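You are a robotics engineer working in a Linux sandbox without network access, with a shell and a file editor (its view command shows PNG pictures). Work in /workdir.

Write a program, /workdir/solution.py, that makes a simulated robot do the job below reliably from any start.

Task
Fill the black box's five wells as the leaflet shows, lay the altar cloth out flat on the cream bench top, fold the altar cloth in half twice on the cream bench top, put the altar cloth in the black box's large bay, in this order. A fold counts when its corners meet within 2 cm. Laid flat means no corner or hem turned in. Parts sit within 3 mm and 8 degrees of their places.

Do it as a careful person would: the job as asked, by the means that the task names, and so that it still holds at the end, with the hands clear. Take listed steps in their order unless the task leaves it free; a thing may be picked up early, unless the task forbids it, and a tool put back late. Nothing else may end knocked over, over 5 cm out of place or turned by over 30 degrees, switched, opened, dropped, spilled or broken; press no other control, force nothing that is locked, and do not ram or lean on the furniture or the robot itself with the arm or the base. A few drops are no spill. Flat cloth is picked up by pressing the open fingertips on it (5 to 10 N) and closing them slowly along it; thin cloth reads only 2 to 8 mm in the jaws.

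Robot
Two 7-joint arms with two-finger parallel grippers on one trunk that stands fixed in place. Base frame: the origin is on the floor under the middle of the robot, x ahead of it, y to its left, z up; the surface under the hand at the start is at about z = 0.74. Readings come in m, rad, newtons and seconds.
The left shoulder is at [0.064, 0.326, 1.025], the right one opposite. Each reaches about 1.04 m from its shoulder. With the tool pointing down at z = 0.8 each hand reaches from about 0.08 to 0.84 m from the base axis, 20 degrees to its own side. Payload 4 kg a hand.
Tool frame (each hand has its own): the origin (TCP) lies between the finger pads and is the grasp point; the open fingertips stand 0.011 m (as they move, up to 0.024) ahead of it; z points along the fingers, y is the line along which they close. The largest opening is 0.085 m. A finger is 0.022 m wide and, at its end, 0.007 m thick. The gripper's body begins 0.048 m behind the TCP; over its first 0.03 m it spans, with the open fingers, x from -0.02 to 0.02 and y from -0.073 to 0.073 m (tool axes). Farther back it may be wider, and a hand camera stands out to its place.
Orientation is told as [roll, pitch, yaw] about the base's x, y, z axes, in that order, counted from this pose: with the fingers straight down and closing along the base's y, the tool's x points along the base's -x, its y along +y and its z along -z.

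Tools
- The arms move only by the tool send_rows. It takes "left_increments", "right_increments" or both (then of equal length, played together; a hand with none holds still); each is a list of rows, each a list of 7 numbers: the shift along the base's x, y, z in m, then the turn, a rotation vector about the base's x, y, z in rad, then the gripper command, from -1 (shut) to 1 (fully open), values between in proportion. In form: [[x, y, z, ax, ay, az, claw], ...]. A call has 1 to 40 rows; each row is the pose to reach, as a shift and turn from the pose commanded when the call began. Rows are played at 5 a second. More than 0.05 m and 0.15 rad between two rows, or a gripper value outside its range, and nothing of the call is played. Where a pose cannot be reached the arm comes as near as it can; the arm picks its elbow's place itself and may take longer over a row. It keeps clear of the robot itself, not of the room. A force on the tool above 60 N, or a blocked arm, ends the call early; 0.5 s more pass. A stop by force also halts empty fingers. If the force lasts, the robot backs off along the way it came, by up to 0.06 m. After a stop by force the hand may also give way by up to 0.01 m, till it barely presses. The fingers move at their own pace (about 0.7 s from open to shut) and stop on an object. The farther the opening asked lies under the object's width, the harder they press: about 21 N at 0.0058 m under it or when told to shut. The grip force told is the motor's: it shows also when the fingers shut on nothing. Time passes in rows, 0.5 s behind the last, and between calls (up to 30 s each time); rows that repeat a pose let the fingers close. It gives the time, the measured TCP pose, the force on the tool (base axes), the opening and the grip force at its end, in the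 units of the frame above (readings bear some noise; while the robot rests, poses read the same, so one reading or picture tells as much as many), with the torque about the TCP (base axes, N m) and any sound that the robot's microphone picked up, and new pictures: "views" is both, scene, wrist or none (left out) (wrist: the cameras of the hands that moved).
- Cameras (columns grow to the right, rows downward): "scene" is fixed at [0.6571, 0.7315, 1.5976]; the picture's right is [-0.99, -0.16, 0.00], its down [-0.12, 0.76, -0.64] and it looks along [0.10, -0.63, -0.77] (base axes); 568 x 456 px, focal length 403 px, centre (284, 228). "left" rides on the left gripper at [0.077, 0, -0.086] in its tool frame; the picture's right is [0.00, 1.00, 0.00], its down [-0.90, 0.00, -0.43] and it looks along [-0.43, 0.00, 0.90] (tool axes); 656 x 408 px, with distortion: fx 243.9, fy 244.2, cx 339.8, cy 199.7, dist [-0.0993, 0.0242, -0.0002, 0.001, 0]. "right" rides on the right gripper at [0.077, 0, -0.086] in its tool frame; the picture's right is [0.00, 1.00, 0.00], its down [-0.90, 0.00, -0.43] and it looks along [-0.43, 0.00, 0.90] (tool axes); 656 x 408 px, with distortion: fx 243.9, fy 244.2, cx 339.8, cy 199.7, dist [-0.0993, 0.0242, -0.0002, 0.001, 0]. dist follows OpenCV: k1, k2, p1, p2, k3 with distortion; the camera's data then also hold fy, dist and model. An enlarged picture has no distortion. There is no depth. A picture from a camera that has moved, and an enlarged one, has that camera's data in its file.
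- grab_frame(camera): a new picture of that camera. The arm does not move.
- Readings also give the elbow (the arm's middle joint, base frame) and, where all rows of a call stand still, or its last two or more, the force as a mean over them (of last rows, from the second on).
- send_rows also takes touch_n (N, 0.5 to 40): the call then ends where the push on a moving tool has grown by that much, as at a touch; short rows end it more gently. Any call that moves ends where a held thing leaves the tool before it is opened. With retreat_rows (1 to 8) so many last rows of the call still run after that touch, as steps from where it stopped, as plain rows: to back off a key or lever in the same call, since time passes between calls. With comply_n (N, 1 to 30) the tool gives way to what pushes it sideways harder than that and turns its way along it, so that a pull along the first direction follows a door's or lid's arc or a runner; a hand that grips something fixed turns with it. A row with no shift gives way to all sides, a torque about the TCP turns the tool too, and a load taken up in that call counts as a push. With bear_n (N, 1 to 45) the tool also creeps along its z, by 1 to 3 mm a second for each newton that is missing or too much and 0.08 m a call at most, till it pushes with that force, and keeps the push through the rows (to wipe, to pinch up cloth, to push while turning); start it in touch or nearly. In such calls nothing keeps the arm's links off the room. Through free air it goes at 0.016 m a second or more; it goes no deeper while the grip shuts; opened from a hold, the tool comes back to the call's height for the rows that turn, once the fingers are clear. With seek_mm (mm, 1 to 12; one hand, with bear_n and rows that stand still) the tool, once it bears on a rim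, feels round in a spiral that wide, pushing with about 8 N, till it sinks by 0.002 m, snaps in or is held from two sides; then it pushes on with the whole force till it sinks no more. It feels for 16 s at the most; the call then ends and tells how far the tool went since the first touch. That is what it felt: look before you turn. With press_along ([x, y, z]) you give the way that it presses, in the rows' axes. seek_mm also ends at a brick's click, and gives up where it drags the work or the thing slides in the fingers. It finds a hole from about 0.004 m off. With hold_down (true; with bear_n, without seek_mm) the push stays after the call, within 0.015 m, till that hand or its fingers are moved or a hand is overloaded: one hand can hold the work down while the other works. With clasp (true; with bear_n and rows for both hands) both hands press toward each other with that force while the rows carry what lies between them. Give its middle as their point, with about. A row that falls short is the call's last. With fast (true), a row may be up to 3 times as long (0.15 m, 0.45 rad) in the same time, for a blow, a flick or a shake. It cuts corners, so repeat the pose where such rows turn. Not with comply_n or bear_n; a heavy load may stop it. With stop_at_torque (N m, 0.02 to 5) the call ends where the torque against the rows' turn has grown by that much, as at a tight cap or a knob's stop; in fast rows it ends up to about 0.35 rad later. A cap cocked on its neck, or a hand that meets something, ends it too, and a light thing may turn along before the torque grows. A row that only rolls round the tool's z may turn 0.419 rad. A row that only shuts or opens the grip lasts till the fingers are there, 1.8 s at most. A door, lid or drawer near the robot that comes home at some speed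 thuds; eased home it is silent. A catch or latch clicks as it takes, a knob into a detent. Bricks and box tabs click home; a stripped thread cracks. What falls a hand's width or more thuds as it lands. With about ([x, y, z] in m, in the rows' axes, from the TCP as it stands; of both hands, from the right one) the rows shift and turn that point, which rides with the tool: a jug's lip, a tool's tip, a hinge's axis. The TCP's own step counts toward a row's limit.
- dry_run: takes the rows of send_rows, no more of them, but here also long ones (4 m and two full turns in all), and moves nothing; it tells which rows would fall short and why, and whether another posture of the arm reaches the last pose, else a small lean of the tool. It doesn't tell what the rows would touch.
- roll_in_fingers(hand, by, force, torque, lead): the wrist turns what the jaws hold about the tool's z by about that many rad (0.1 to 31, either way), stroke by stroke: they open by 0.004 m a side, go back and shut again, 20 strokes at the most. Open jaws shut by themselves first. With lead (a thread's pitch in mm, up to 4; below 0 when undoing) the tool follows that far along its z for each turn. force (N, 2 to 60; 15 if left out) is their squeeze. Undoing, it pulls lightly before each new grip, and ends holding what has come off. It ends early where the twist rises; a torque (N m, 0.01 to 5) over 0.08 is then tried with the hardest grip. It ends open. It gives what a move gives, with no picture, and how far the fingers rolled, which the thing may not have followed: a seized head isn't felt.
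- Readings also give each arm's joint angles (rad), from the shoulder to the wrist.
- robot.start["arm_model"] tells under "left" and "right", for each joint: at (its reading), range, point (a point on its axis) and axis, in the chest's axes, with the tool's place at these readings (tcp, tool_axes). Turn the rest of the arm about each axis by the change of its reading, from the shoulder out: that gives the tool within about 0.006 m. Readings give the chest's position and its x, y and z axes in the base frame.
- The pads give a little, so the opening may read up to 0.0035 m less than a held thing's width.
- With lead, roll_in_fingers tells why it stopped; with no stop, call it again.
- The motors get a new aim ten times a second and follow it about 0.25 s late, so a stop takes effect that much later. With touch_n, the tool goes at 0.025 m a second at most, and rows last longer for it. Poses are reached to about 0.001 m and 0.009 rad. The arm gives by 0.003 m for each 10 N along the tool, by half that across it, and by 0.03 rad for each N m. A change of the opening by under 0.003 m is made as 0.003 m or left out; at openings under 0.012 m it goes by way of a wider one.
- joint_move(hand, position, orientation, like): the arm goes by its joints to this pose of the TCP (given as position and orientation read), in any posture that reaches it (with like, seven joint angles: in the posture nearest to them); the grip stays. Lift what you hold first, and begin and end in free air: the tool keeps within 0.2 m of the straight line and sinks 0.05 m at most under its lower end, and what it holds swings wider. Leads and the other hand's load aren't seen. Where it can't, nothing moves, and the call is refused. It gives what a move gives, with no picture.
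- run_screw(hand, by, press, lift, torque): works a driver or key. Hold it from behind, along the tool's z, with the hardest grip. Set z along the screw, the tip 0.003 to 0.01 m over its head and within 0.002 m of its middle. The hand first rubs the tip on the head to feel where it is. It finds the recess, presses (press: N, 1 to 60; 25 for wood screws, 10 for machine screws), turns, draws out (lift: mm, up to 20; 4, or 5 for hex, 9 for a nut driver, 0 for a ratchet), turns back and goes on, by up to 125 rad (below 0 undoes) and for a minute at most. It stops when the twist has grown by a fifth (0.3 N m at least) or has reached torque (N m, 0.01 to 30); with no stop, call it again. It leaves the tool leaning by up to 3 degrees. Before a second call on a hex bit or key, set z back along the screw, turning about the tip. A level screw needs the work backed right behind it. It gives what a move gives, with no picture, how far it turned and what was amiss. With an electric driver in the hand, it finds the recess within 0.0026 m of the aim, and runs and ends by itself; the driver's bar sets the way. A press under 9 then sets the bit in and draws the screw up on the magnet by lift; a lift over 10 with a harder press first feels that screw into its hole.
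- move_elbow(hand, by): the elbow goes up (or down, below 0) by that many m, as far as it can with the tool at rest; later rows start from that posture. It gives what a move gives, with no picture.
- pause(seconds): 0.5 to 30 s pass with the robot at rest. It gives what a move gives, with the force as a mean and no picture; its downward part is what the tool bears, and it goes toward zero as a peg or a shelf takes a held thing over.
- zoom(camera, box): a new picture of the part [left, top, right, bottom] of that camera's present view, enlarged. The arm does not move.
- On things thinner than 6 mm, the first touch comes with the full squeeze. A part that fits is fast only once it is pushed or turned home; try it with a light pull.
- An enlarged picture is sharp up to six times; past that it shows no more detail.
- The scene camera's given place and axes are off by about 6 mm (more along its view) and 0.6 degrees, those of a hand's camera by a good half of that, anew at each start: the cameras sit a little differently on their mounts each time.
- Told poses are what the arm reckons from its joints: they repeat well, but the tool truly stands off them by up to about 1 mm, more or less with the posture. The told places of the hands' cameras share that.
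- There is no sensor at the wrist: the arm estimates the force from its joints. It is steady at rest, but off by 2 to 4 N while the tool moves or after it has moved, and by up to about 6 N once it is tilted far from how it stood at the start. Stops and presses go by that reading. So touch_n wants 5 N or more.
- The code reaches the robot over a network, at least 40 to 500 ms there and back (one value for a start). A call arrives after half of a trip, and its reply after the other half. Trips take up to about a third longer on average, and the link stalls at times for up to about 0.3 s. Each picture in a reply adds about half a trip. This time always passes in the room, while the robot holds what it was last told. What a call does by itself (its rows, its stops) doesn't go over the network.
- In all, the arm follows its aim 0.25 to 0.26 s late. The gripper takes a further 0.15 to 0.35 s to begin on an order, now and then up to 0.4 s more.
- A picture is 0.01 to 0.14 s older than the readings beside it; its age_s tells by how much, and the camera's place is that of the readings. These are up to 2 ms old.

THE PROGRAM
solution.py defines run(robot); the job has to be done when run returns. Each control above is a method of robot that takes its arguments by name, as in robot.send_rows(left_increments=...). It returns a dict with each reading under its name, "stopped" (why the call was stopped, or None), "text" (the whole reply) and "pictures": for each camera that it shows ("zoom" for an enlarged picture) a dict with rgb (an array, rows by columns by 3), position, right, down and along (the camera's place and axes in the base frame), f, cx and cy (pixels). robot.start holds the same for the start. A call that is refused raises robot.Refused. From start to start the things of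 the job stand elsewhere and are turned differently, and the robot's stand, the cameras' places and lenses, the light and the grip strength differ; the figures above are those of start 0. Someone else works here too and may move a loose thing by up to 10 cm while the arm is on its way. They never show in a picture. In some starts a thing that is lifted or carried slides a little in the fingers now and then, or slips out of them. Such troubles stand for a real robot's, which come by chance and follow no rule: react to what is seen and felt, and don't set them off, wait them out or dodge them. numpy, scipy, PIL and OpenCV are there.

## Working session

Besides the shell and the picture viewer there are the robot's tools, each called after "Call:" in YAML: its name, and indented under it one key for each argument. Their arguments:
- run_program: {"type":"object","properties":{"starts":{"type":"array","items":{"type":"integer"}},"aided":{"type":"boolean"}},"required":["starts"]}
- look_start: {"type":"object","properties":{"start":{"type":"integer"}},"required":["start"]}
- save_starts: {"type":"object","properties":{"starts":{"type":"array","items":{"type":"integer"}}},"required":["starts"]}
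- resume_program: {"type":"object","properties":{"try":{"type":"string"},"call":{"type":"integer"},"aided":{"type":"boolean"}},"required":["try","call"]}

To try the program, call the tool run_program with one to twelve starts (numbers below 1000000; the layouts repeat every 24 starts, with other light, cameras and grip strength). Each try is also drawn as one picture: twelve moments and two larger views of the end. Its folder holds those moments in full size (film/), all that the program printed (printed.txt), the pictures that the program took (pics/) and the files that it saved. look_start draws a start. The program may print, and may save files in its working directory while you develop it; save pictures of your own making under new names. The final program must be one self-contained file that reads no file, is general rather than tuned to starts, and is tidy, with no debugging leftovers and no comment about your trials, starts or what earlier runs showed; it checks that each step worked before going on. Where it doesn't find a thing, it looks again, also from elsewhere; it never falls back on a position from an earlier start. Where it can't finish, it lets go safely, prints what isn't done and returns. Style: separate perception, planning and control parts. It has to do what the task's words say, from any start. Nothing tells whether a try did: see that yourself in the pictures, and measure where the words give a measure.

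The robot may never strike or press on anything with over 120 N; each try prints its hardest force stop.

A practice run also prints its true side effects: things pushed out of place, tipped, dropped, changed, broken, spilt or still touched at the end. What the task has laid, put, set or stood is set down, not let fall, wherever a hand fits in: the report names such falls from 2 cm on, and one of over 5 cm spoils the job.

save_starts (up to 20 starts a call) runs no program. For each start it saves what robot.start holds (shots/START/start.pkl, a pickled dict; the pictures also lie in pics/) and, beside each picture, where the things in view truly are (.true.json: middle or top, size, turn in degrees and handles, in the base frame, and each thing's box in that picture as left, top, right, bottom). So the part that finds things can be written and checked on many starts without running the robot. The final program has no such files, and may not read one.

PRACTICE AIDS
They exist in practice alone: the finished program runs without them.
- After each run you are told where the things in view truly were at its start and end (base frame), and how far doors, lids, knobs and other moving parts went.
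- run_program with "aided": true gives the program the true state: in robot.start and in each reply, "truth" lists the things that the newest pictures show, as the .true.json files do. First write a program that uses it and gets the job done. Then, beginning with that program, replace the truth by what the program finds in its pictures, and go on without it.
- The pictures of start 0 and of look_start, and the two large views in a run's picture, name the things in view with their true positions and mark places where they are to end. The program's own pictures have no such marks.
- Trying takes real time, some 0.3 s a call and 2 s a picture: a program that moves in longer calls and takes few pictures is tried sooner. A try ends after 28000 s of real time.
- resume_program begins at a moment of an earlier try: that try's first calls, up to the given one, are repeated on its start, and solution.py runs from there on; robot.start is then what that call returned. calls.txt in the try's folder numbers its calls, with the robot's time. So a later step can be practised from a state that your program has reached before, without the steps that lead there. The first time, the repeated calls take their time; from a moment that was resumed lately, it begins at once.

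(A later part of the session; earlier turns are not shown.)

View /workdir/tmp/a.png

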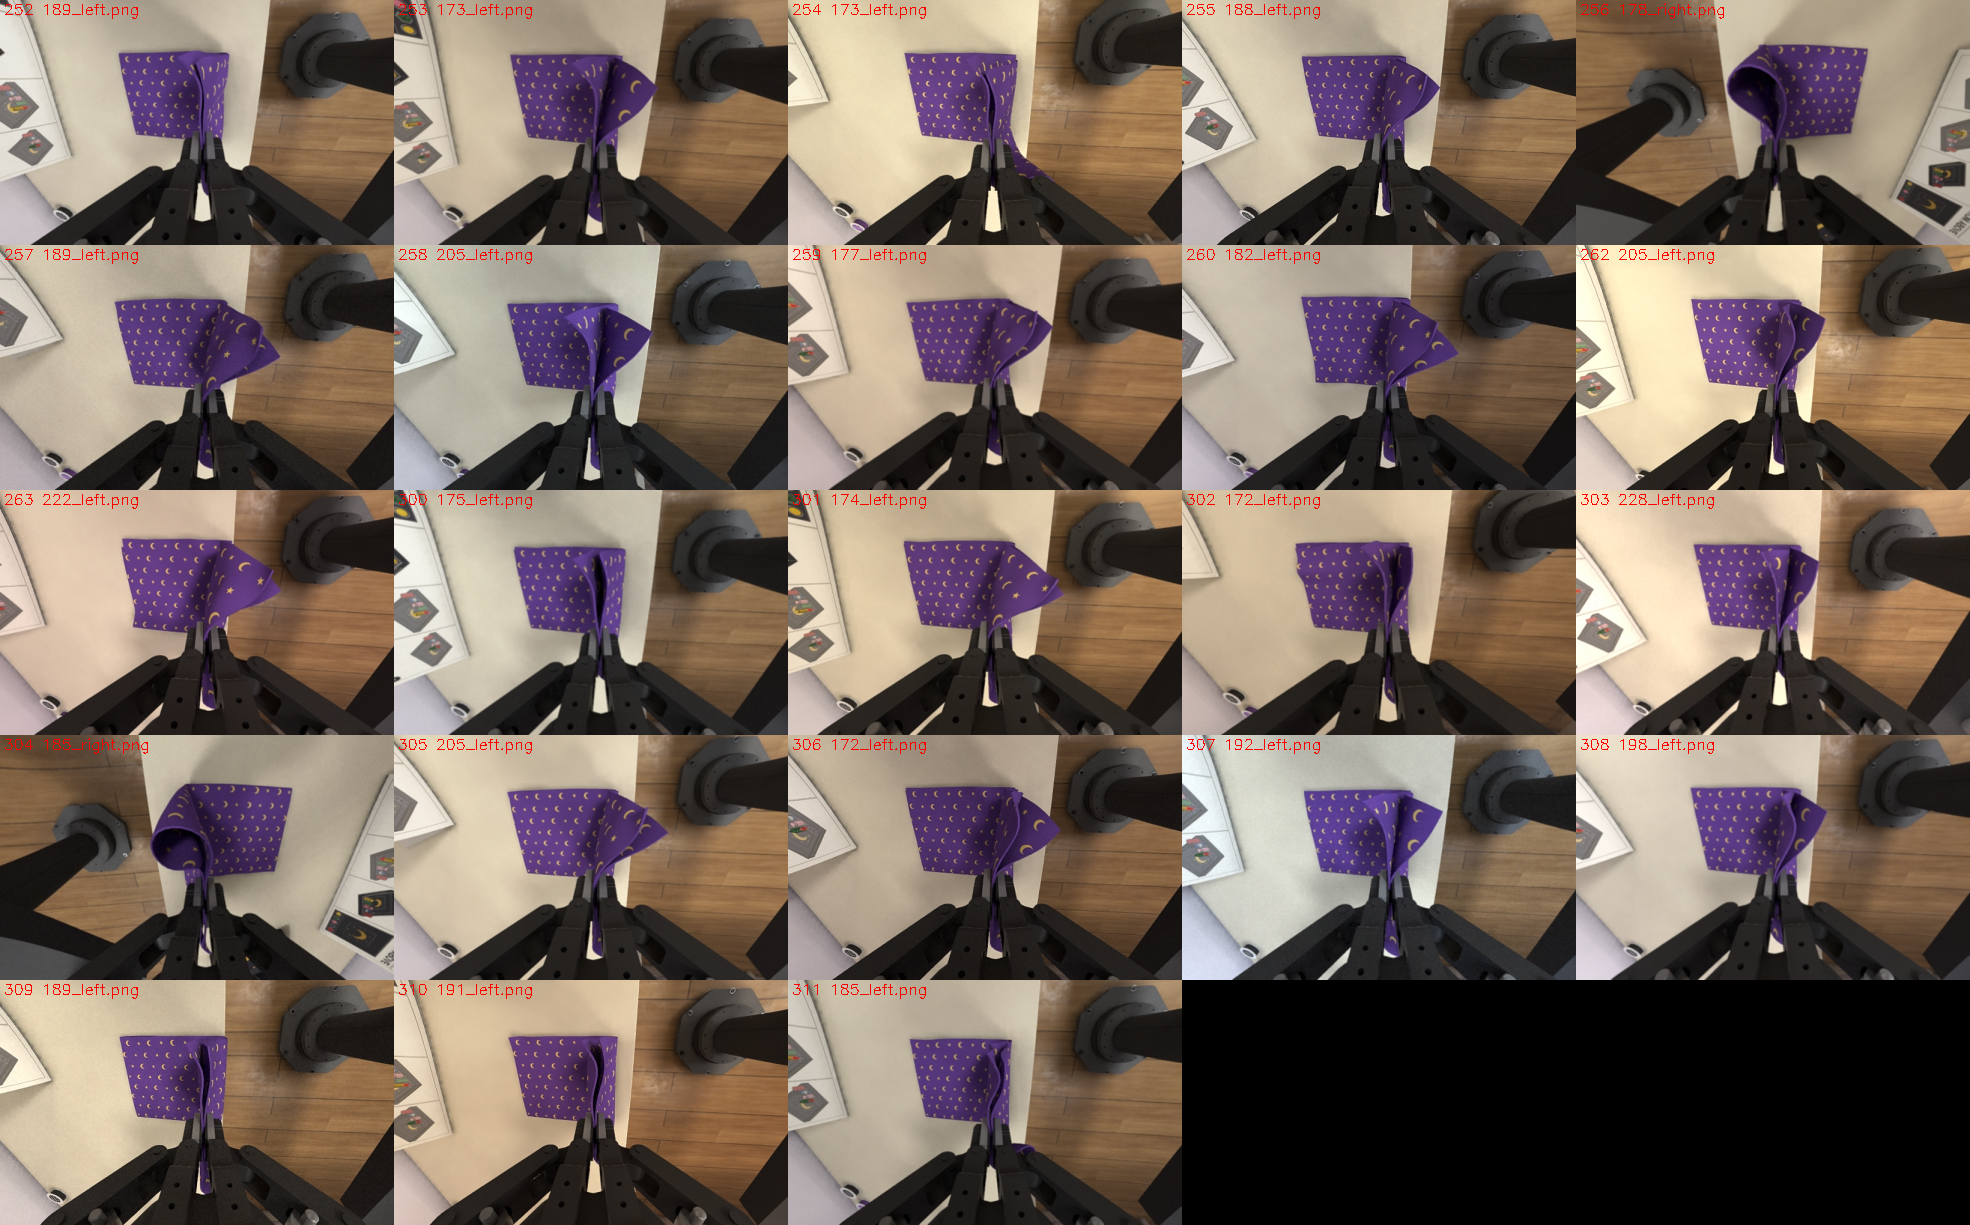

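Call:
run_program:
  starts: [312,313,314,315,316,317,318,319,320,321,322,323]

```text
start 312: the program ran to its end; ended at 383 s after 193 calls; force stops 0; side effects: none; picture: runs/125_start312/film.png
truly, at the start (base frame, m): altar kit box middle [0.764, -0.326, 0.757], turned -80.0 degrees; votive candle middle [0.598, -0.157, 0.769], turned -80.0 degrees; moon oil bottle middle [0.567, -0.052, 0.779], turned -102.0 degrees; rose salt jar middle [0.571, -0.429, 0.771], turned -62.0 degrees; jade point middle [0.527, -0.104, 0.776], turned -60.0 degrees; incense tube middle [0.57, -0.297, 0.772], turned -113.0 degrees; altar cloth middle [0.677, 0.399, 0.761], its own corners [[0.578, 0.473, 0.742], [0.596, 0.325, 0.741], [0.648, 0.278, 0.741], [0.799, 0.43, 0.741]], 33% lying open; cream bench top top [0.85, 0.1, 0.74], turned 180.0 degrees; black box's large bay top [0.76, -0.301, 0.744], turned -170.0 degrees
truly, at the end (base frame, m): altar kit box middle [0.766, -0.327, 0.757], turned -80.0 degrees; votive candle middle [0.865, -0.416, 0.781], turned -80.0 degrees; moon oil bottle middle [0.824, -0.424, 0.791], turned -132.0 degrees; rose salt jar middle [0.783, -0.431, 0.783], turned -62.0 degrees; jade point middle [0.742, -0.439, 0.788], turned -49.0 degrees; incense tube middle [0.704, -0.446, 0.784], turned -113.0 degrees; altar cloth middle [0.759, -0.3, 0.748], its own corners [[0.7, -0.379, 0.747], [0.702, -0.39, 0.746], [0.701, -0.385, 0.752], [0.698, -0.383, 0.745]], 27% lying open; cream bench top top [0.85, 0.1, 0.74], turned 180.0 degrees; black box's large bay top [0.761, -0.302, 0.744], turned -170.0 degrees
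The job is done.

start 313: the program ran to its end; ended at 398 s after 188 calls; force stops 0; side effects: none; picture: runs/125_start313/film.png
truly, at the start (base frame, m): altar kit box middle [0.776, -0.287, 0.757], turned -93.0 degrees; votive candle middle [0.584, -0.337, 0.769], turned -88.0 degrees; moon oil bottle middle [0.59, -0.275, 0.779], turned -99.0 degrees; rose salt jar middle [0.645, -0.513, 0.771], turned -117.0 degrees; jade point middle [0.601, -0.149, 0.776], turned -100.0 degrees; incense tube middle [0.604, -0.386, 0.772], turned -84.0 degrees; altar cloth middle [0.727, 0.349, 0.761], its own corners [[0.628, 0.423, 0.742], [0.646, 0.275, 0.741], [0.698, 0.228, 0.741], [0.849, 0.38, 0.741]], 33% lying open; cream bench top top [0.9, 0.05, 0.74], turned 180.0 degrees; black box's large bay top [0.778, -0.261, 0.744], turned 177.0 degrees
truly, at the end (base frame, m): altar kit box middle [0.777, -0.286, 0.757], turned -93.0 degrees; votive candle middle [0.852, -0.395, 0.781], turned 2.0 degrees; moon oil bottle middle [0.809, -0.393, 0.791], turned -104.0 degrees; rose salt jar middle [0.769, -0.391, 0.783], turned -117.0 degrees; jade point middle [0.728, -0.388, 0.788], turned -123.0 degrees; incense tube middle [0.689, -0.386, 0.784], turned -84.0 degrees; altar cloth middle [0.773, -0.255, 0.748], its own corners [[0.704, -0.329, 0.747], [0.707, -0.336, 0.746], [0.704, -0.325, 0.752], [0.705, -0.333, 0.745]], 26% lying open; cream bench top top [0.9, 0.05, 0.74], turned 180.0 degrees; black box's large bay top [0.778, -0.26, 0.744], turned 177.0 degrees
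The job is done.

start 314: the program ran to its end; ended at 340 s after 180 calls; force stops 0; side effects: none; picture: runs/125_start314/film.png
truly, at the start (base frame, m): altar kit box middle [0.755, -0.391, 0.757], turned -94.0 degrees; votive candle middle [0.599, -0.431, 0.769], turned -86.0 degrees; moon oil bottle middle [0.596, -0.214, 0.779], turned -100.0 degrees; rose salt jar middle [0.687, -0.594, 0.771], turned -80.0 degrees; jade point middle [0.576, -0.368, 0.776], turned -62.0 degrees; incense tube middle [0.633, -0.563, 0.772], turned -98.0 degrees; altar cloth middle [0.727, 0.249, 0.761], its own corners [[0.628, 0.323, 0.742], [0.646, 0.175, 0.741], [0.698, 0.128, 0.741], [0.849, 0.28, 0.741]], 33% lying open; cream bench top top [0.9, -0.05, 0.74], turned 180.0 degrees; black box's large bay top [0.757, -0.365, 0.744], turned 176.0 degrees
truly, at the end (base frame, m): altar kit box middle [0.755, -0.391, 0.757], turned -94.0 degrees; votive candle middle [0.828, -0.501, 0.781], turned -126.0 degrees; moon oil bottle middle [0.786, -0.498, 0.791], turned -101.0 degrees; rose salt jar middle [0.745, -0.495, 0.783], turned -69.0 degrees; jade point middle [0.704, -0.492, 0.788], turned -64.0 degrees; incense tube middle [0.665, -0.489, 0.784], turned -98.0 degrees; altar cloth middle [0.757, -0.361, 0.749], its own corners [[0.684, -0.427, 0.747], [0.686, -0.437, 0.746], [0.686, -0.432, 0.753], [0.684, -0.429, 0.745]], 26% lying open; cream bench top top [0.9, -0.05, 0.74], turned 180.0 degrees; black box's large bay top [0.757, -0.365, 0.744], turned 176.0 degrees
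The job is done.

start 315: the program ran to its end; ended at 366 s after 204 calls; force stops 0; side effects: none; picture: runs/125_start315/film.png
truly, at the start (base frame, m): altar kit box middle [0.769, -0.378, 0.757], turned -94.0 degrees; votive candle middle [0.592, -0.323, 0.769], turned -90.0 degrees; moon oil bottle middle [0.653, -0.118, 0.779], turned -130.0 degrees; rose salt jar middle [0.582, -0.438, 0.771], turned -107.0 degrees; jade point middle [0.616, -0.261, 0.776], turned -88.0 degrees; incense tube middle [0.616, -0.381, 0.772], turned -115.0 degrees; altar cloth middle [0.727, 0.349, 0.761], its own corners [[0.628, 0.423, 0.742], [0.646, 0.275, 0.741], [0.698, 0.228, 0.741], [0.849, 0.38, 0.741]], 33% lying open; cream bench top top [0.9, 0.05, 0.74], turned 180.0 degrees; black box's large bay top [0.77, -0.352, 0.744], turned 176.0 degrees
truly, at the end (base frame, m): altar kit box middle [0.769, -0.376, 0.757], turned -94.0 degrees; votive candle middle [0.843, -0.486, 0.781], turned -91.0 degrees; moon oil bottle middle [0.801, -0.483, 0.791], turned -127.0 degrees; rose salt jar middle [0.76, -0.48, 0.783], turned -106.0 degrees; jade point middle [0.72, -0.478, 0.788], turned -64.0 degrees; incense tube middle [0.68, -0.475, 0.784], turned -115.0 degrees; altar cloth middle [0.767, -0.349, 0.748], its own corners [[0.695, -0.42, 0.747], [0.696, -0.426, 0.748], [0.696, -0.416, 0.752], [0.694, -0.426, 0.745]], 27% lying open; cream bench top top [0.9, 0.05, 0.74], turned 180.0 degrees; black box's large bay top [0.771, -0.35, 0.744], turned 176.0 degrees
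The job is done.

start 316: the program ran to its end; ended at 440 s after 194 calls; force stops 0; side effects: none; picture: runs/125_start316/film.png
truly, at the start (base frame, m): altar kit box middle [0.754, -0.323, 0.757], turned -93.0 degrees; votive candle middle [0.581, -0.311, 0.769], turned -86.0 degrees; moon oil bottle middle [0.592, -0.183, 0.779], turned -70.0 degrees; rose salt jar middle [0.673, -0.526, 0.771], turned -83.0 degrees; jade point middle [0.59, -0.255, 0.776], turned -79.0 degrees; incense tube middle [0.59, -0.41, 0.772], turned -97.0 degrees; altar cloth middle [0.727, 0.349, 0.761], its own corners [[0.628, 0.423, 0.742], [0.646, 0.275, 0.741], [0.698, 0.228, 0.741], [0.849, 0.38, 0.741]], 33% lying open; cream bench top top [0.9, 0.05, 0.74], turned 180.0 degrees; black box's large bay top [0.755, -0.297, 0.744], turned 177.0 degrees
truly, at the end (base frame, m): altar kit box middle [0.756, -0.321, 0.757], turned -93.0 degrees; votive candle middle [0.831, -0.431, 0.781], turned -107.0 degrees; moon oil bottle middle [0.788, -0.428, 0.791], turned -61.0 degrees; rose salt jar middle [0.747, -0.425, 0.783], turned -83.0 degrees; jade point middle [0.706, -0.423, 0.788], turned -63.0 degrees; incense tube middle [0.667, -0.421, 0.784], turned -102.0 degrees; altar cloth middle [0.756, -0.293, 0.748], its own corners [[0.686, -0.366, 0.746], [0.685, -0.371, 0.747], [0.684, -0.364, 0.752], [0.689, -0.37, 0.745]], 27% lying open; cream bench top top [0.9, 0.05, 0.74], turned 180.0 degrees; black box's large bay top [0.757, -0.295, 0.744], turned 177.0 degrees
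The job is done.

start 317: the program ran to its end; ended at 425 s after 183 calls; force stops 0; side effects: none; picture: runs/125_start317/film.png
truly, at the start (base frame, m): altar kit box middle [0.763, -0.372, 0.757], turned -102.0 degrees; votive candle middle [0.594, -0.269, 0.769], turned -68.0 degrees; moon oil bottle middle [0.598, -0.163, 0.779], turned -111.0 degrees; rose salt jar middle [0.58, -0.491, 0.771], turned -81.0 degrees; jade point middle [0.66, -0.162, 0.776], turned -80.0 degrees; incense tube middle [0.575, -0.41, 0.772], turned -79.0 degrees; altar cloth middle [0.727, 0.349, 0.761], its own corners [[0.628, 0.423, 0.742], [0.646, 0.275, 0.741], [0.698, 0.228, 0.741], [0.849, 0.38, 0.741]], 33% lying open; cream bench top top [0.9, 0.05, 0.74], turned 180.0 degrees; black box's large bay top [0.768, -0.347, 0.744], turned 168.0 degrees
truly, at the end (base frame, m): altar kit box middle [0.763, -0.372, 0.757], turned -102.0 degrees; votive candle middle [0.822, -0.491, 0.781], turned -162.0 degrees; moon oil bottle middle [0.781, -0.482, 0.791], turned -110.0 degrees; rose salt jar middle [0.741, -0.474, 0.783], turned -81.0 degrees; jade point middle [0.7, -0.466, 0.788], turned -71.0 degrees; incense tube middle [0.662, -0.458, 0.784], turned -79.0 degrees; altar cloth middle [0.76, -0.343, 0.748], its own corners [[0.681, -0.407, 0.747], [0.684, -0.413, 0.747], [0.686, -0.402, 0.752], [0.679, -0.41, 0.745]], 27% lying open; cream bench top top [0.9, 0.05, 0.74], turned 180.0 degrees; black box's large bay top [0.768, -0.346, 0.744], turned 168.0 degrees
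The job is done.

start 318: the program ran to its end; ended at 337 s after 178 calls; force stops 0; side effects: none; picture: runs/125_start318/film.png
truly, at the start (base frame, m): altar kit box middle [0.712, -0.288, 0.757], turned -88.0 degrees; votive candle middle [0.562, -0.375, 0.769], turned -106.0 degrees; moon oil bottle middle [0.551, -0.239, 0.779], turned -92.0 degrees; rose salt jar middle [0.647, -0.486, 0.771], turned -102.0 degrees; jade point middle [0.563, -0.319, 0.776], turned -70.0 degrees; incense tube middle [0.564, -0.458, 0.772], turned -87.0 degrees; altar cloth middle [0.677, 0.299, 0.761], its own corners [[0.578, 0.373, 0.742], [0.596, 0.225, 0.741], [0.648, 0.178, 0.741], [0.799, 0.33, 0.741]], 33% lying open; cream bench top top [0.85, 0.0, 0.74], turned 180.0 degrees; black box's large bay top [0.711, -0.262, 0.744], turned -178.0 degrees
truly, at the end (base frame, m): altar kit box middle [0.712, -0.289, 0.757], turned -88.0 degrees; votive candle middle [0.796, -0.391, 0.781], turned -155.0 degrees; moon oil bottle middle [0.754, -0.392, 0.791], turned -91.0 degrees; rose salt jar middle [0.713, -0.394, 0.783], turned -103.0 degrees; jade point middle [0.672, -0.395, 0.788], turned -58.0 degrees; incense tube middle [0.633, -0.396, 0.784], turned -86.0 degrees; altar cloth middle [0.701, -0.26, 0.747], its own corners [[0.637, -0.34, 0.747], [0.642, -0.344, 0.747], [0.639, -0.335, 0.752], [0.635, -0.342, 0.745]], 27% lying open; cream bench top top [0.85, 0.0, 0.74], turned 180.0 degrees; black box's large bay top [0.711, -0.263, 0.744], turned -178.0 degrees
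The job is done.

start 319: the program ran to its end; ended at 345 s after 172 calls; force stops 0; side effects: none; picture: runs/125_start319/film.png
truly, at the start (base frame, m): altar kit box middle [0.762, -0.365, 0.757], turned -92.0 degrees; votive candle middle [0.607, -0.236, 0.769], turned -114.0 degrees; moon oil bottle middle [0.603, -0.174, 0.779], turned -65.0 degrees; rose salt jar middle [0.603, -0.451, 0.771], turned -118.0 degrees; jade point middle [0.657, -0.18, 0.776], turned -36.0 degrees; incense tube middle [0.592, -0.318, 0.772], turned -56.0 degrees; altar cloth middle [0.727, 0.349, 0.761], its own corners [[0.628, 0.423, 0.742], [0.646, 0.276, 0.741], [0.698, 0.228, 0.741], [0.849, 0.38, 0.741]], 33% lying open; cream bench top top [0.9, 0.05, 0.74], turned -180.0 degrees; black box's large bay top [0.762, -0.339, 0.744], turned 178.0 degrees
truly, at the end (base frame, m): altar kit box middle [0.761, -0.365, 0.757], turned -92.0 degrees; votive candle middle [0.839, -0.473, 0.781], turned -152.0 degrees; moon oil bottle middle [0.797, -0.472, 0.791], turned -65.0 degrees; rose salt jar middle [0.756, -0.47, 0.783], turned -118.0 degrees; jade point middle [0.715, -0.469, 0.788], turned -62.0 degrees; incense tube middle [0.675, -0.468, 0.784], turned -56.0 degrees; altar cloth middle [0.754, -0.34, 0.747], its own corners [[0.688, -0.418, 0.746], [0.69, -0.421, 0.747], [0.687, -0.412, 0.752], [0.689, -0.423, 0.745]], 27% lying open; cream bench top top [0.9, 0.05, 0.74], turned -180.0 degrees; black box's large bay top [0.762, -0.34, 0.744], turned 178.0 degrees
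The job is done.

start 320: the program ran to its end; ended at 379 s after 193 calls; force stops 0; side effects: none; picture: runs/125_start320/film.png
truly, at the start (base frame, m): altar kit box middle [0.735, -0.328, 0.757], turned -110.0 degrees; votive candle middle [0.531, -0.289, 0.769], turned -89.0 degrees; moon oil bottle middle [0.663, -0.066, 0.779], turned -89.0 degrees; rose salt jar middle [0.534, -0.389, 0.771], turned -90.0 degrees; jade point middle [0.549, -0.215, 0.776], turned -67.0 degrees; incense tube middle [0.543, -0.345, 0.772], turned -92.0 degrees; altar cloth middle [0.677, 0.399, 0.761], its own corners [[0.578, 0.473, 0.742], [0.596, 0.325, 0.741], [0.648, 0.278, 0.741], [0.799, 0.43, 0.741]], 33% lying open; cream bench top top [0.85, 0.1, 0.74], turned 180.0 degrees; black box's large bay top [0.743, -0.303, 0.744], turned 160.0 degrees
truly, at the end (base frame, m): altar kit box middle [0.734, -0.33, 0.757], turned -110.0 degrees; votive candle middle [0.775, -0.456, 0.781], turned -90.0 degrees; moon oil bottle middle [0.736, -0.442, 0.791], turned -90.0 degrees; rose salt jar middle [0.697, -0.428, 0.783], turned -161.0 degrees; jade point middle [0.658, -0.414, 0.788], turned -81.0 degrees; incense tube middle [0.622, -0.401, 0.784], turned -93.0 degrees; altar cloth middle [0.742, -0.301, 0.748], its own corners [[0.654, -0.348, 0.747], [0.651, -0.356, 0.747], [0.654, -0.347, 0.752], [0.653, -0.353, 0.745]], 27% lying open; cream bench top top [0.85, 0.1, 0.74], turned 180.0 degrees; black box's large bay top [0.743, -0.305, 0.744], turned 160.0 degrees
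The job is done.

start 321: the program ran to its end; ended at 355 s after 185 calls; force stops 0; side effects: none; picture: runs/125_start321/film.png
truly, at the start (base frame, m): altar kit box middle [0.701, -0.363, 0.757], turned -89.0 degrees; votive candle middle [0.539, -0.361, 0.769], turned -97.0 degrees; moon oil bottle middle [0.57, -0.167, 0.779], turned -83.0 degrees; rose salt jar middle [0.67, -0.577, 0.771], turned -113.0 degrees; jade point middle [0.536, -0.31, 0.776], turned -61.0 degrees; incense tube middle [0.543, -0.476, 0.772], turned -73.0 degrees; altar cloth middle [0.677, 0.299, 0.761], its own corners [[0.578, 0.373, 0.742], [0.596, 0.226, 0.741], [0.648, 0.178, 0.741], [0.799, 0.33, 0.741]], 33% lying open; cream bench top top [0.85, 0.0, 0.74], turned -180.0 degrees; black box's large bay top [0.701, -0.337, 0.744], turned -179.0 degrees
truly, at the end (base frame, m): altar kit box middle [0.701, -0.362, 0.757], turned -90.0 degrees; votive candle middle [0.783, -0.466, 0.781], turned -146.0 degrees; moon oil bottle middle [0.741, -0.466, 0.791], turned -83.0 degrees; rose salt jar middle [0.7, -0.466, 0.783], turned -113.0 degrees; jade point middle [0.659, -0.467, 0.788], turned -60.0 degrees; incense tube middle [0.62, -0.467, 0.784], turned -73.0 degrees; altar cloth middle [0.7, -0.332, 0.748], its own corners [[0.632, -0.41, 0.746], [0.634, -0.413, 0.746], [0.632, -0.408, 0.753], [0.634, -0.411, 0.745]], 27% lying open; cream bench top top [0.85, 0.0, 0.74], turned -180.0 degrees; black box's large bay top [0.701, -0.336, 0.744], turned -180.0 degrees
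The job is done.

start 322: the program ran to its end; ended at 346 s after 172 calls; force stops 0; side effects: none; picture: runs/125_start322/film.png
truly, at the start (base frame, m): altar kit box middle [0.745, -0.335, 0.757], turned -88.0 degrees; votive candle middle [0.596, -0.27, 0.769], turned -90.0 degrees; moon oil bottle middle [0.611, -0.131, 0.779], turned -124.0 degrees; rose salt jar middle [0.709, -0.553, 0.771], turned -118.0 degrees; jade point middle [0.716, -0.137, 0.776], turned -77.0 degrees; incense tube middle [0.576, -0.345, 0.772], turned -81.0 degrees; altar cloth middle [0.727, 0.349, 0.761], its own corners [[0.628, 0.423, 0.742], [0.646, 0.275, 0.741], [0.698, 0.228, 0.741], [0.849, 0.38, 0.741]], 33% lying open; cream bench top top [0.9, 0.05, 0.74], turned 180.0 degrees; black box's large bay top [0.744, -0.309, 0.744], turned -178.0 degrees
truly, at the end (base frame, m): altar kit box middle [0.745, -0.337, 0.757], turned -87.0 degrees; votive candle middle [0.831, -0.437, 0.781], turned -80.0 degrees; moon oil bottle middle [0.789, -0.44, 0.791], turned -124.0 degrees; rose salt jar middle [0.748, -0.442, 0.783], turned -118.0 degrees; jade point middle [0.707, -0.443, 0.788], turned -57.0 degrees; incense tube middle [0.668, -0.446, 0.784], turned -80.0 degrees; altar cloth middle [0.739, -0.309, 0.748], its own corners [[0.676, -0.389, 0.747], [0.679, -0.393, 0.747], [0.681, -0.386, 0.753], [0.675, -0.39, 0.745]], 27% lying open; cream bench top top [0.9, 0.05, 0.74], turned 180.0 degrees; black box's large bay top [0.744, -0.311, 0.744], turned -177.0 degrees
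The job is done.

start 323: the program ran to its end; ended at 423 s after 190 calls; force stops 0; side effects: none; picture: runs/125_start323/film.png
truly, at the start (base frame, m): altar kit box middle [0.762, -0.319, 0.757], turned -83.0 degrees; votive candle middle [0.548, -0.337, 0.769], turned -104.0 degrees; moon oil bottle middle [0.566, -0.14, 0.779], turned -123.0 degrees; rose salt jar middle [0.679, -0.601, 0.771], turned -96.0 degrees; jade point middle [0.598, -0.425, 0.776], turned -93.0 degrees; incense tube middle [0.544, -0.468, 0.772], turned -76.0 degrees; altar cloth middle [0.677, 0.299, 0.761], its own corners [[0.578, 0.373, 0.742], [0.596, 0.225, 0.741], [0.648, 0.178, 0.741], [0.799, 0.33, 0.741]], 33% lying open; cream bench top top [0.85, 0.0, 0.74], turned 180.0 degrees; black box's large bay top [0.76, -0.293, 0.744], turned -173.0 degrees
truly, at the end (base frame, m): altar kit box middle [0.761, -0.318, 0.757], turned -84.0 degrees; votive candle middle [0.854, -0.413, 0.781], turned -107.0 degrees; moon oil bottle middle [0.812, -0.417, 0.791], turned -123.0 degrees; rose salt jar middle [0.771, -0.422, 0.783], turned -95.0 degrees; jade point middle [0.73, -0.427, 0.788], turned -54.0 degrees; incense tube middle [0.691, -0.432, 0.784], turned -76.0 degrees; altar cloth middle [0.752, -0.293, 0.748], its own corners [[0.693, -0.377, 0.747], [0.696, -0.378, 0.747], [0.691, -0.369, 0.752], [0.69, -0.38, 0.745]], 27% lying open; cream bench top top [0.85, 0.0, 0.74], turned 180.0 degrees; black box's large bay top [0.758, -0.292, 0.744], turned -174.0 degrees
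The job is done.
```

```bash
cd /workdir && cmp solution.py tmp/final_124.py && echo same && wc -l solution.py && ls && cat tmp/r124.txt | head -30 && sed -n 1,60p dev/judge.py
```

```text
same
2477 solution.py
dev
pics
runs
shots
solution.py
src
start0
tmp
300 0.708 -0.308 -96 0.777 -0.421 0.781 0.735 -0.417 0.791 0.695 -0.412 0.783 0.654 -0.407 0.788 0.615 -0.403 0.784 [0.635, -0.357, 0.747], [0.633, -0.359, 0.748], [0.63, -0.347, 0.752], [0.635, -0.36, 0.745]
301 0.752 -0.387 -93 0.828 -0.495 0.781 0.786 -0.493 0.791 0.745 -0.491 0.783 0.704 -0.489 0.788 0.665 -0.487 0.784 [0.681, -0.437, 0.746], [0.683, -0.44, 0.747], [0.68, -0.433, 0.752], [0.683, -0.441, 0.745]
302 0.768 -0.224 -98 0.833 -0.339 0.781 0.792 -0.333 0.791 0.751 -0.328 0.783 0.711 -0.322 0.788 0.671 -0.316 0.784 [0.686, -0.266, 0.747], [0.689, -0.267, 0.748], [0.688, -0.259, 0.753], [0.683, -0.267, 0.745]
303 0.725 -0.377 -105 0.776 -0.499 0.781 0.736 -0.488 0.791 0.696 -0.477 0.783 0.656 -0.466 0.788 0.619 -0.456 0.784 [0.646, -0.409, 0.747], [0.647, -0.414, 0.747], [0.649, -0.408, 0.75], [0.647, -0.409, 0.745]
304 0.389 -0.707 -117 0.415 -0.837 0.781 0.377 -0.818 0.791 0.34 -0.8 0.783 0.303 -0.782 0.788 0.269 -0.764 0.784 [0.299, -0.721, 0.747], [0.298, -0.725, 0.747], [0.304, -0.718, 0.753], [0.297, -0.722, 0.745]
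305 0.755 -0.322 -90 0.836 -0.427 0.781 0.793 -0.427 0.791 0.752 -0.427 0.783 0.712 -0.427 0.788 0.672 -0.426 0.784 [0.687, -0.371, 0.747], [0.687, -0.376, 0.747], [0.687, -0.372, 0.754], [0.687, -0.373, 0.745]
306 0.698 -0.356 -89 0.78 -0.46 0.781 0.738 -0.461 0.791 0.697 -0.461 0.783 0.656 -0.461 0.788 0.617 -0.461 0.784 [0.63, -0.407, 0.746], [0.627, -0.41, 0.746], [0.626, -0.4, 0.752], [0.632, -0.411, 0.745]
307 0.701 -0.387 -84 0.793 -0.484 0.781 0.751 -0.488 0.791 0.71 -0.492 0.783 0.669 -0.496 0.788 0.63 -0.501 0.784 [0.639, -0.448, 0.747], [0.639, -0.452, 0.747], [0.636, -0.444, 0.753], [0.64, -0.451, 0.745]
308 0.766 -0.293 -91 0.845 -0.399 0.781 0.803 -0.398 0.791 0.761 -0.397 0.783 0.721 -0.397 0.788 0.682 -0.396 0.784 [0.696, -0.335, 0.747], [0.696, -0.343, 0.748], [0.696, -0.336, 0.753], [0.696, -0.338, 0.745]
309 0.766 -0.282 -92 0.842 -0.391 0.781 0.801 -0.389 0.791 0.759 -0.387 0.783 0.718 -0.386 0.788 0.68 -0.384 0.784 [0.688, -0.327, 0.747], [0.691, -0.333, 0.746], [0.692, -0.328, 0.753], [0.685, -0.328, 0.745]
310 0.75 -0.248 -92 0.828 -0.356 0.781 0.786 -0.354 0.791 0.745 -0.353 0.783 0.704 -0.351 0.788 0.665 -0.35 0.784 [0.682, -0.29, 0.747], [0.683, -0.295, 0.748], [0.68, -0.288, 0.753], [0.681, -0.292, 0.745]
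311 0.751 -0.296 -95 0.823 -0.407 0.781 0.781 -0.403 0.791 0.741 -0.4 0.783 0.699 -0.396 0.788 0.661 -0.394 0.784 [0.674, -0.332, 0.747], [0.679, -0.341, 0.746], [0.681, -0.336, 0.752], [0.675, -0.331, 0.745]
# rows: start | box x y yaw | five parts x y z | four corners
import numpy as np,sys,itertools
WELLS=[0.0808,0.0387,-0.0024,None,None]
import re
s=open('/workdir/src/e_kit.py').read()
ns={}; exec(open('/workdir/src/a_head.py').read()+open('/workdir/src/d_view.py').read()+s,ns)
for line in open(sys.argv[1]):
    v=np.array(re.findall(r'-?\d+\.?\d*',line),float)
    if not len(v): continue
    st,(bx,by,yaw),P,C=int(v[0]),v[1:4],v[4:19].reshape(5,3),v[19:31].reshape(4,3)
    yaw=np.radians(yaw); box=ns['Frame'](np.array([bx,by,0])-0.026*ns['heading'](yaw),yaw)
    off=[ns['span'](ns['well_of'](box,p),q) for p,q in zip(ns['PARTS'],P)]
    g={(i,j):np.linalg.norm(C[i]-C[j]) for i,j in itertools.combinations(range(4),2)}
    print(st,'wells mm',np.round(np.array(off)*1000,1),'z',P[:,2],'gaps',' '.join('%d%d:%.0f'%(*k,1000*d) for k,d in g.items()),'max %.1f'%(1000*max(g.values())))
```

```bash
cd /workdir && python3 dev/stages.py 125 0 6 a; python3 dev/stages.py 125 6 12 b; ls -la tmp/a.png tmp/b.png; cat dev/stages.py
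```

```text
start312 [0.33, 0.64, 0.83, 0.96, 0.98, 0.95, 0.5, 0.48, 0.26, 0.26, 0.27]
start313 [0.33, 0.64, 0.9, 0.96, 0.96, 0.97, 0.94, 0.5, 0.47, 0.25, 0.26, 0.26]
start314 [0.32, 0.66, 0.95, 0.98, 0.98, 0.97, 0.51, 0.49, 0.26, 0.27, 0.28]
start315 [0.34, 0.64, 0.94, 0.98, 0.98, 0.95, 0.5, 0.48, 0.26, 0.26, 0.27]
start316 [0.35, 0.67, 0.98, 1.01, 1.01, 1.0, 0.53, 0.51, 0.28, 0.28, 0.29]
start317 [0.32, 0.64, 0.89, 0.94, 0.96, 0.93, 0.49, 0.47, 0.25, 0.25, 0.26]
start318 [0.32, 0.66, 0.97, 0.97, 0.94, 0.5, 0.48, 0.25, 0.26, 0.27]
start319 [0.33, 0.64, 0.95, 0.97, 0.94, 0.5, 0.47, 0.25, 0.26, 0.26]
start320 [0.33, 0.67, 0.81, 0.86, 0.93, 1.0, 0.97, 0.51, 0.49, 0.27, 0.27, 0.28]
start321 [0.31, 0.65, 0.95, 0.97, 0.94, 0.5, 0.48, 0.25, 0.26, 0.27]
start322 [0.34, 0.67, 0.99, 1.0, 0.97, 0.52, 0.5, 0.26, 0.27, 0.28]
start323 [0.3, 0.62, 0.93, 0.93, 0.9, 0.47, 0.45, 0.24, 0.24, 0.25]
-rw-r--r-- 1 agent agent 3006080 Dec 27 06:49 tmp/a.png
-rw-r--r-- 1 agent agent 3249779 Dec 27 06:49 tmp/b.png
# for each try of a run: the close-ups of the flat cloth, the half, the quarter and the bay
import sys,glob,json,cv2,numpy as np,os
ns={}; exec(''.join(open('/workdir/src/%s.py'%n).read() for n in ('a_head','d_view','e_kit','e2_cloth')),ns); ns['log']=lambda *a:None
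def load(f,white=None):
    j=json.load(open(f[:-3]+'json')); j['rgb']=cv2.imread(f)[...,::-1].copy(); return j
rows=[]
for d in sorted(glob.glob(f'/workdir/runs/{sys.argv[1]}_start*'),key=lambda d:int(d.split('start')[-1]))[int(sys.argv[2]):int(sys.argv[3])]:
    seq=[]; white=None
    for f in sorted(glob.glob(d+'/pics/*.png')):
        if 'scene' in f or 'left' in f: continue
        if 'right' in f: last=f; continue
        p=load(f); w=ns['bench_colour'](load(last)['rgb'])
        try: o=ns['find_cloth'](ns['View'](p,np.zeros(6),w))
        except Exception as e: o=None
        if o and o.share>0.2: seq.append((f,o.share,ns['lies_flat'](o),p))
    flat=[s for s in seq if s[2]]; i=seq.index(flat[0]) if flat else 0
    half=next(s for s in seq[i:] if s[1]<0.6); i=[s[0] for s in seq].index(half[0]); q=next(s for s in seq[i:] if s[1]<0.33)
    ims=[]
    for s in (flat[0] if flat else seq[0],half,q,seq[-1]):
        im=cv2.resize(s[3]['rgb'][...,::-1],(400,249),interpolation=cv2.INTER_AREA).copy(); im=(255*(im/255.)**0.75).astype(np.uint8)
        cv2.putText(im,'%s %s %.2f'%(d.split('start')[-1],os.path.basename(s[0])[:3],s[1]),(3,14),0,0.5,(0,0,255),1); ims.append(im)
    rows.append(np.hstack(ims)); print(d[-8:],[round(s[1],2) for s in seq])
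cv2.imwrite('/workdir/tmp/%s.png'%sys.argv[4],np.vstack(rows))
```

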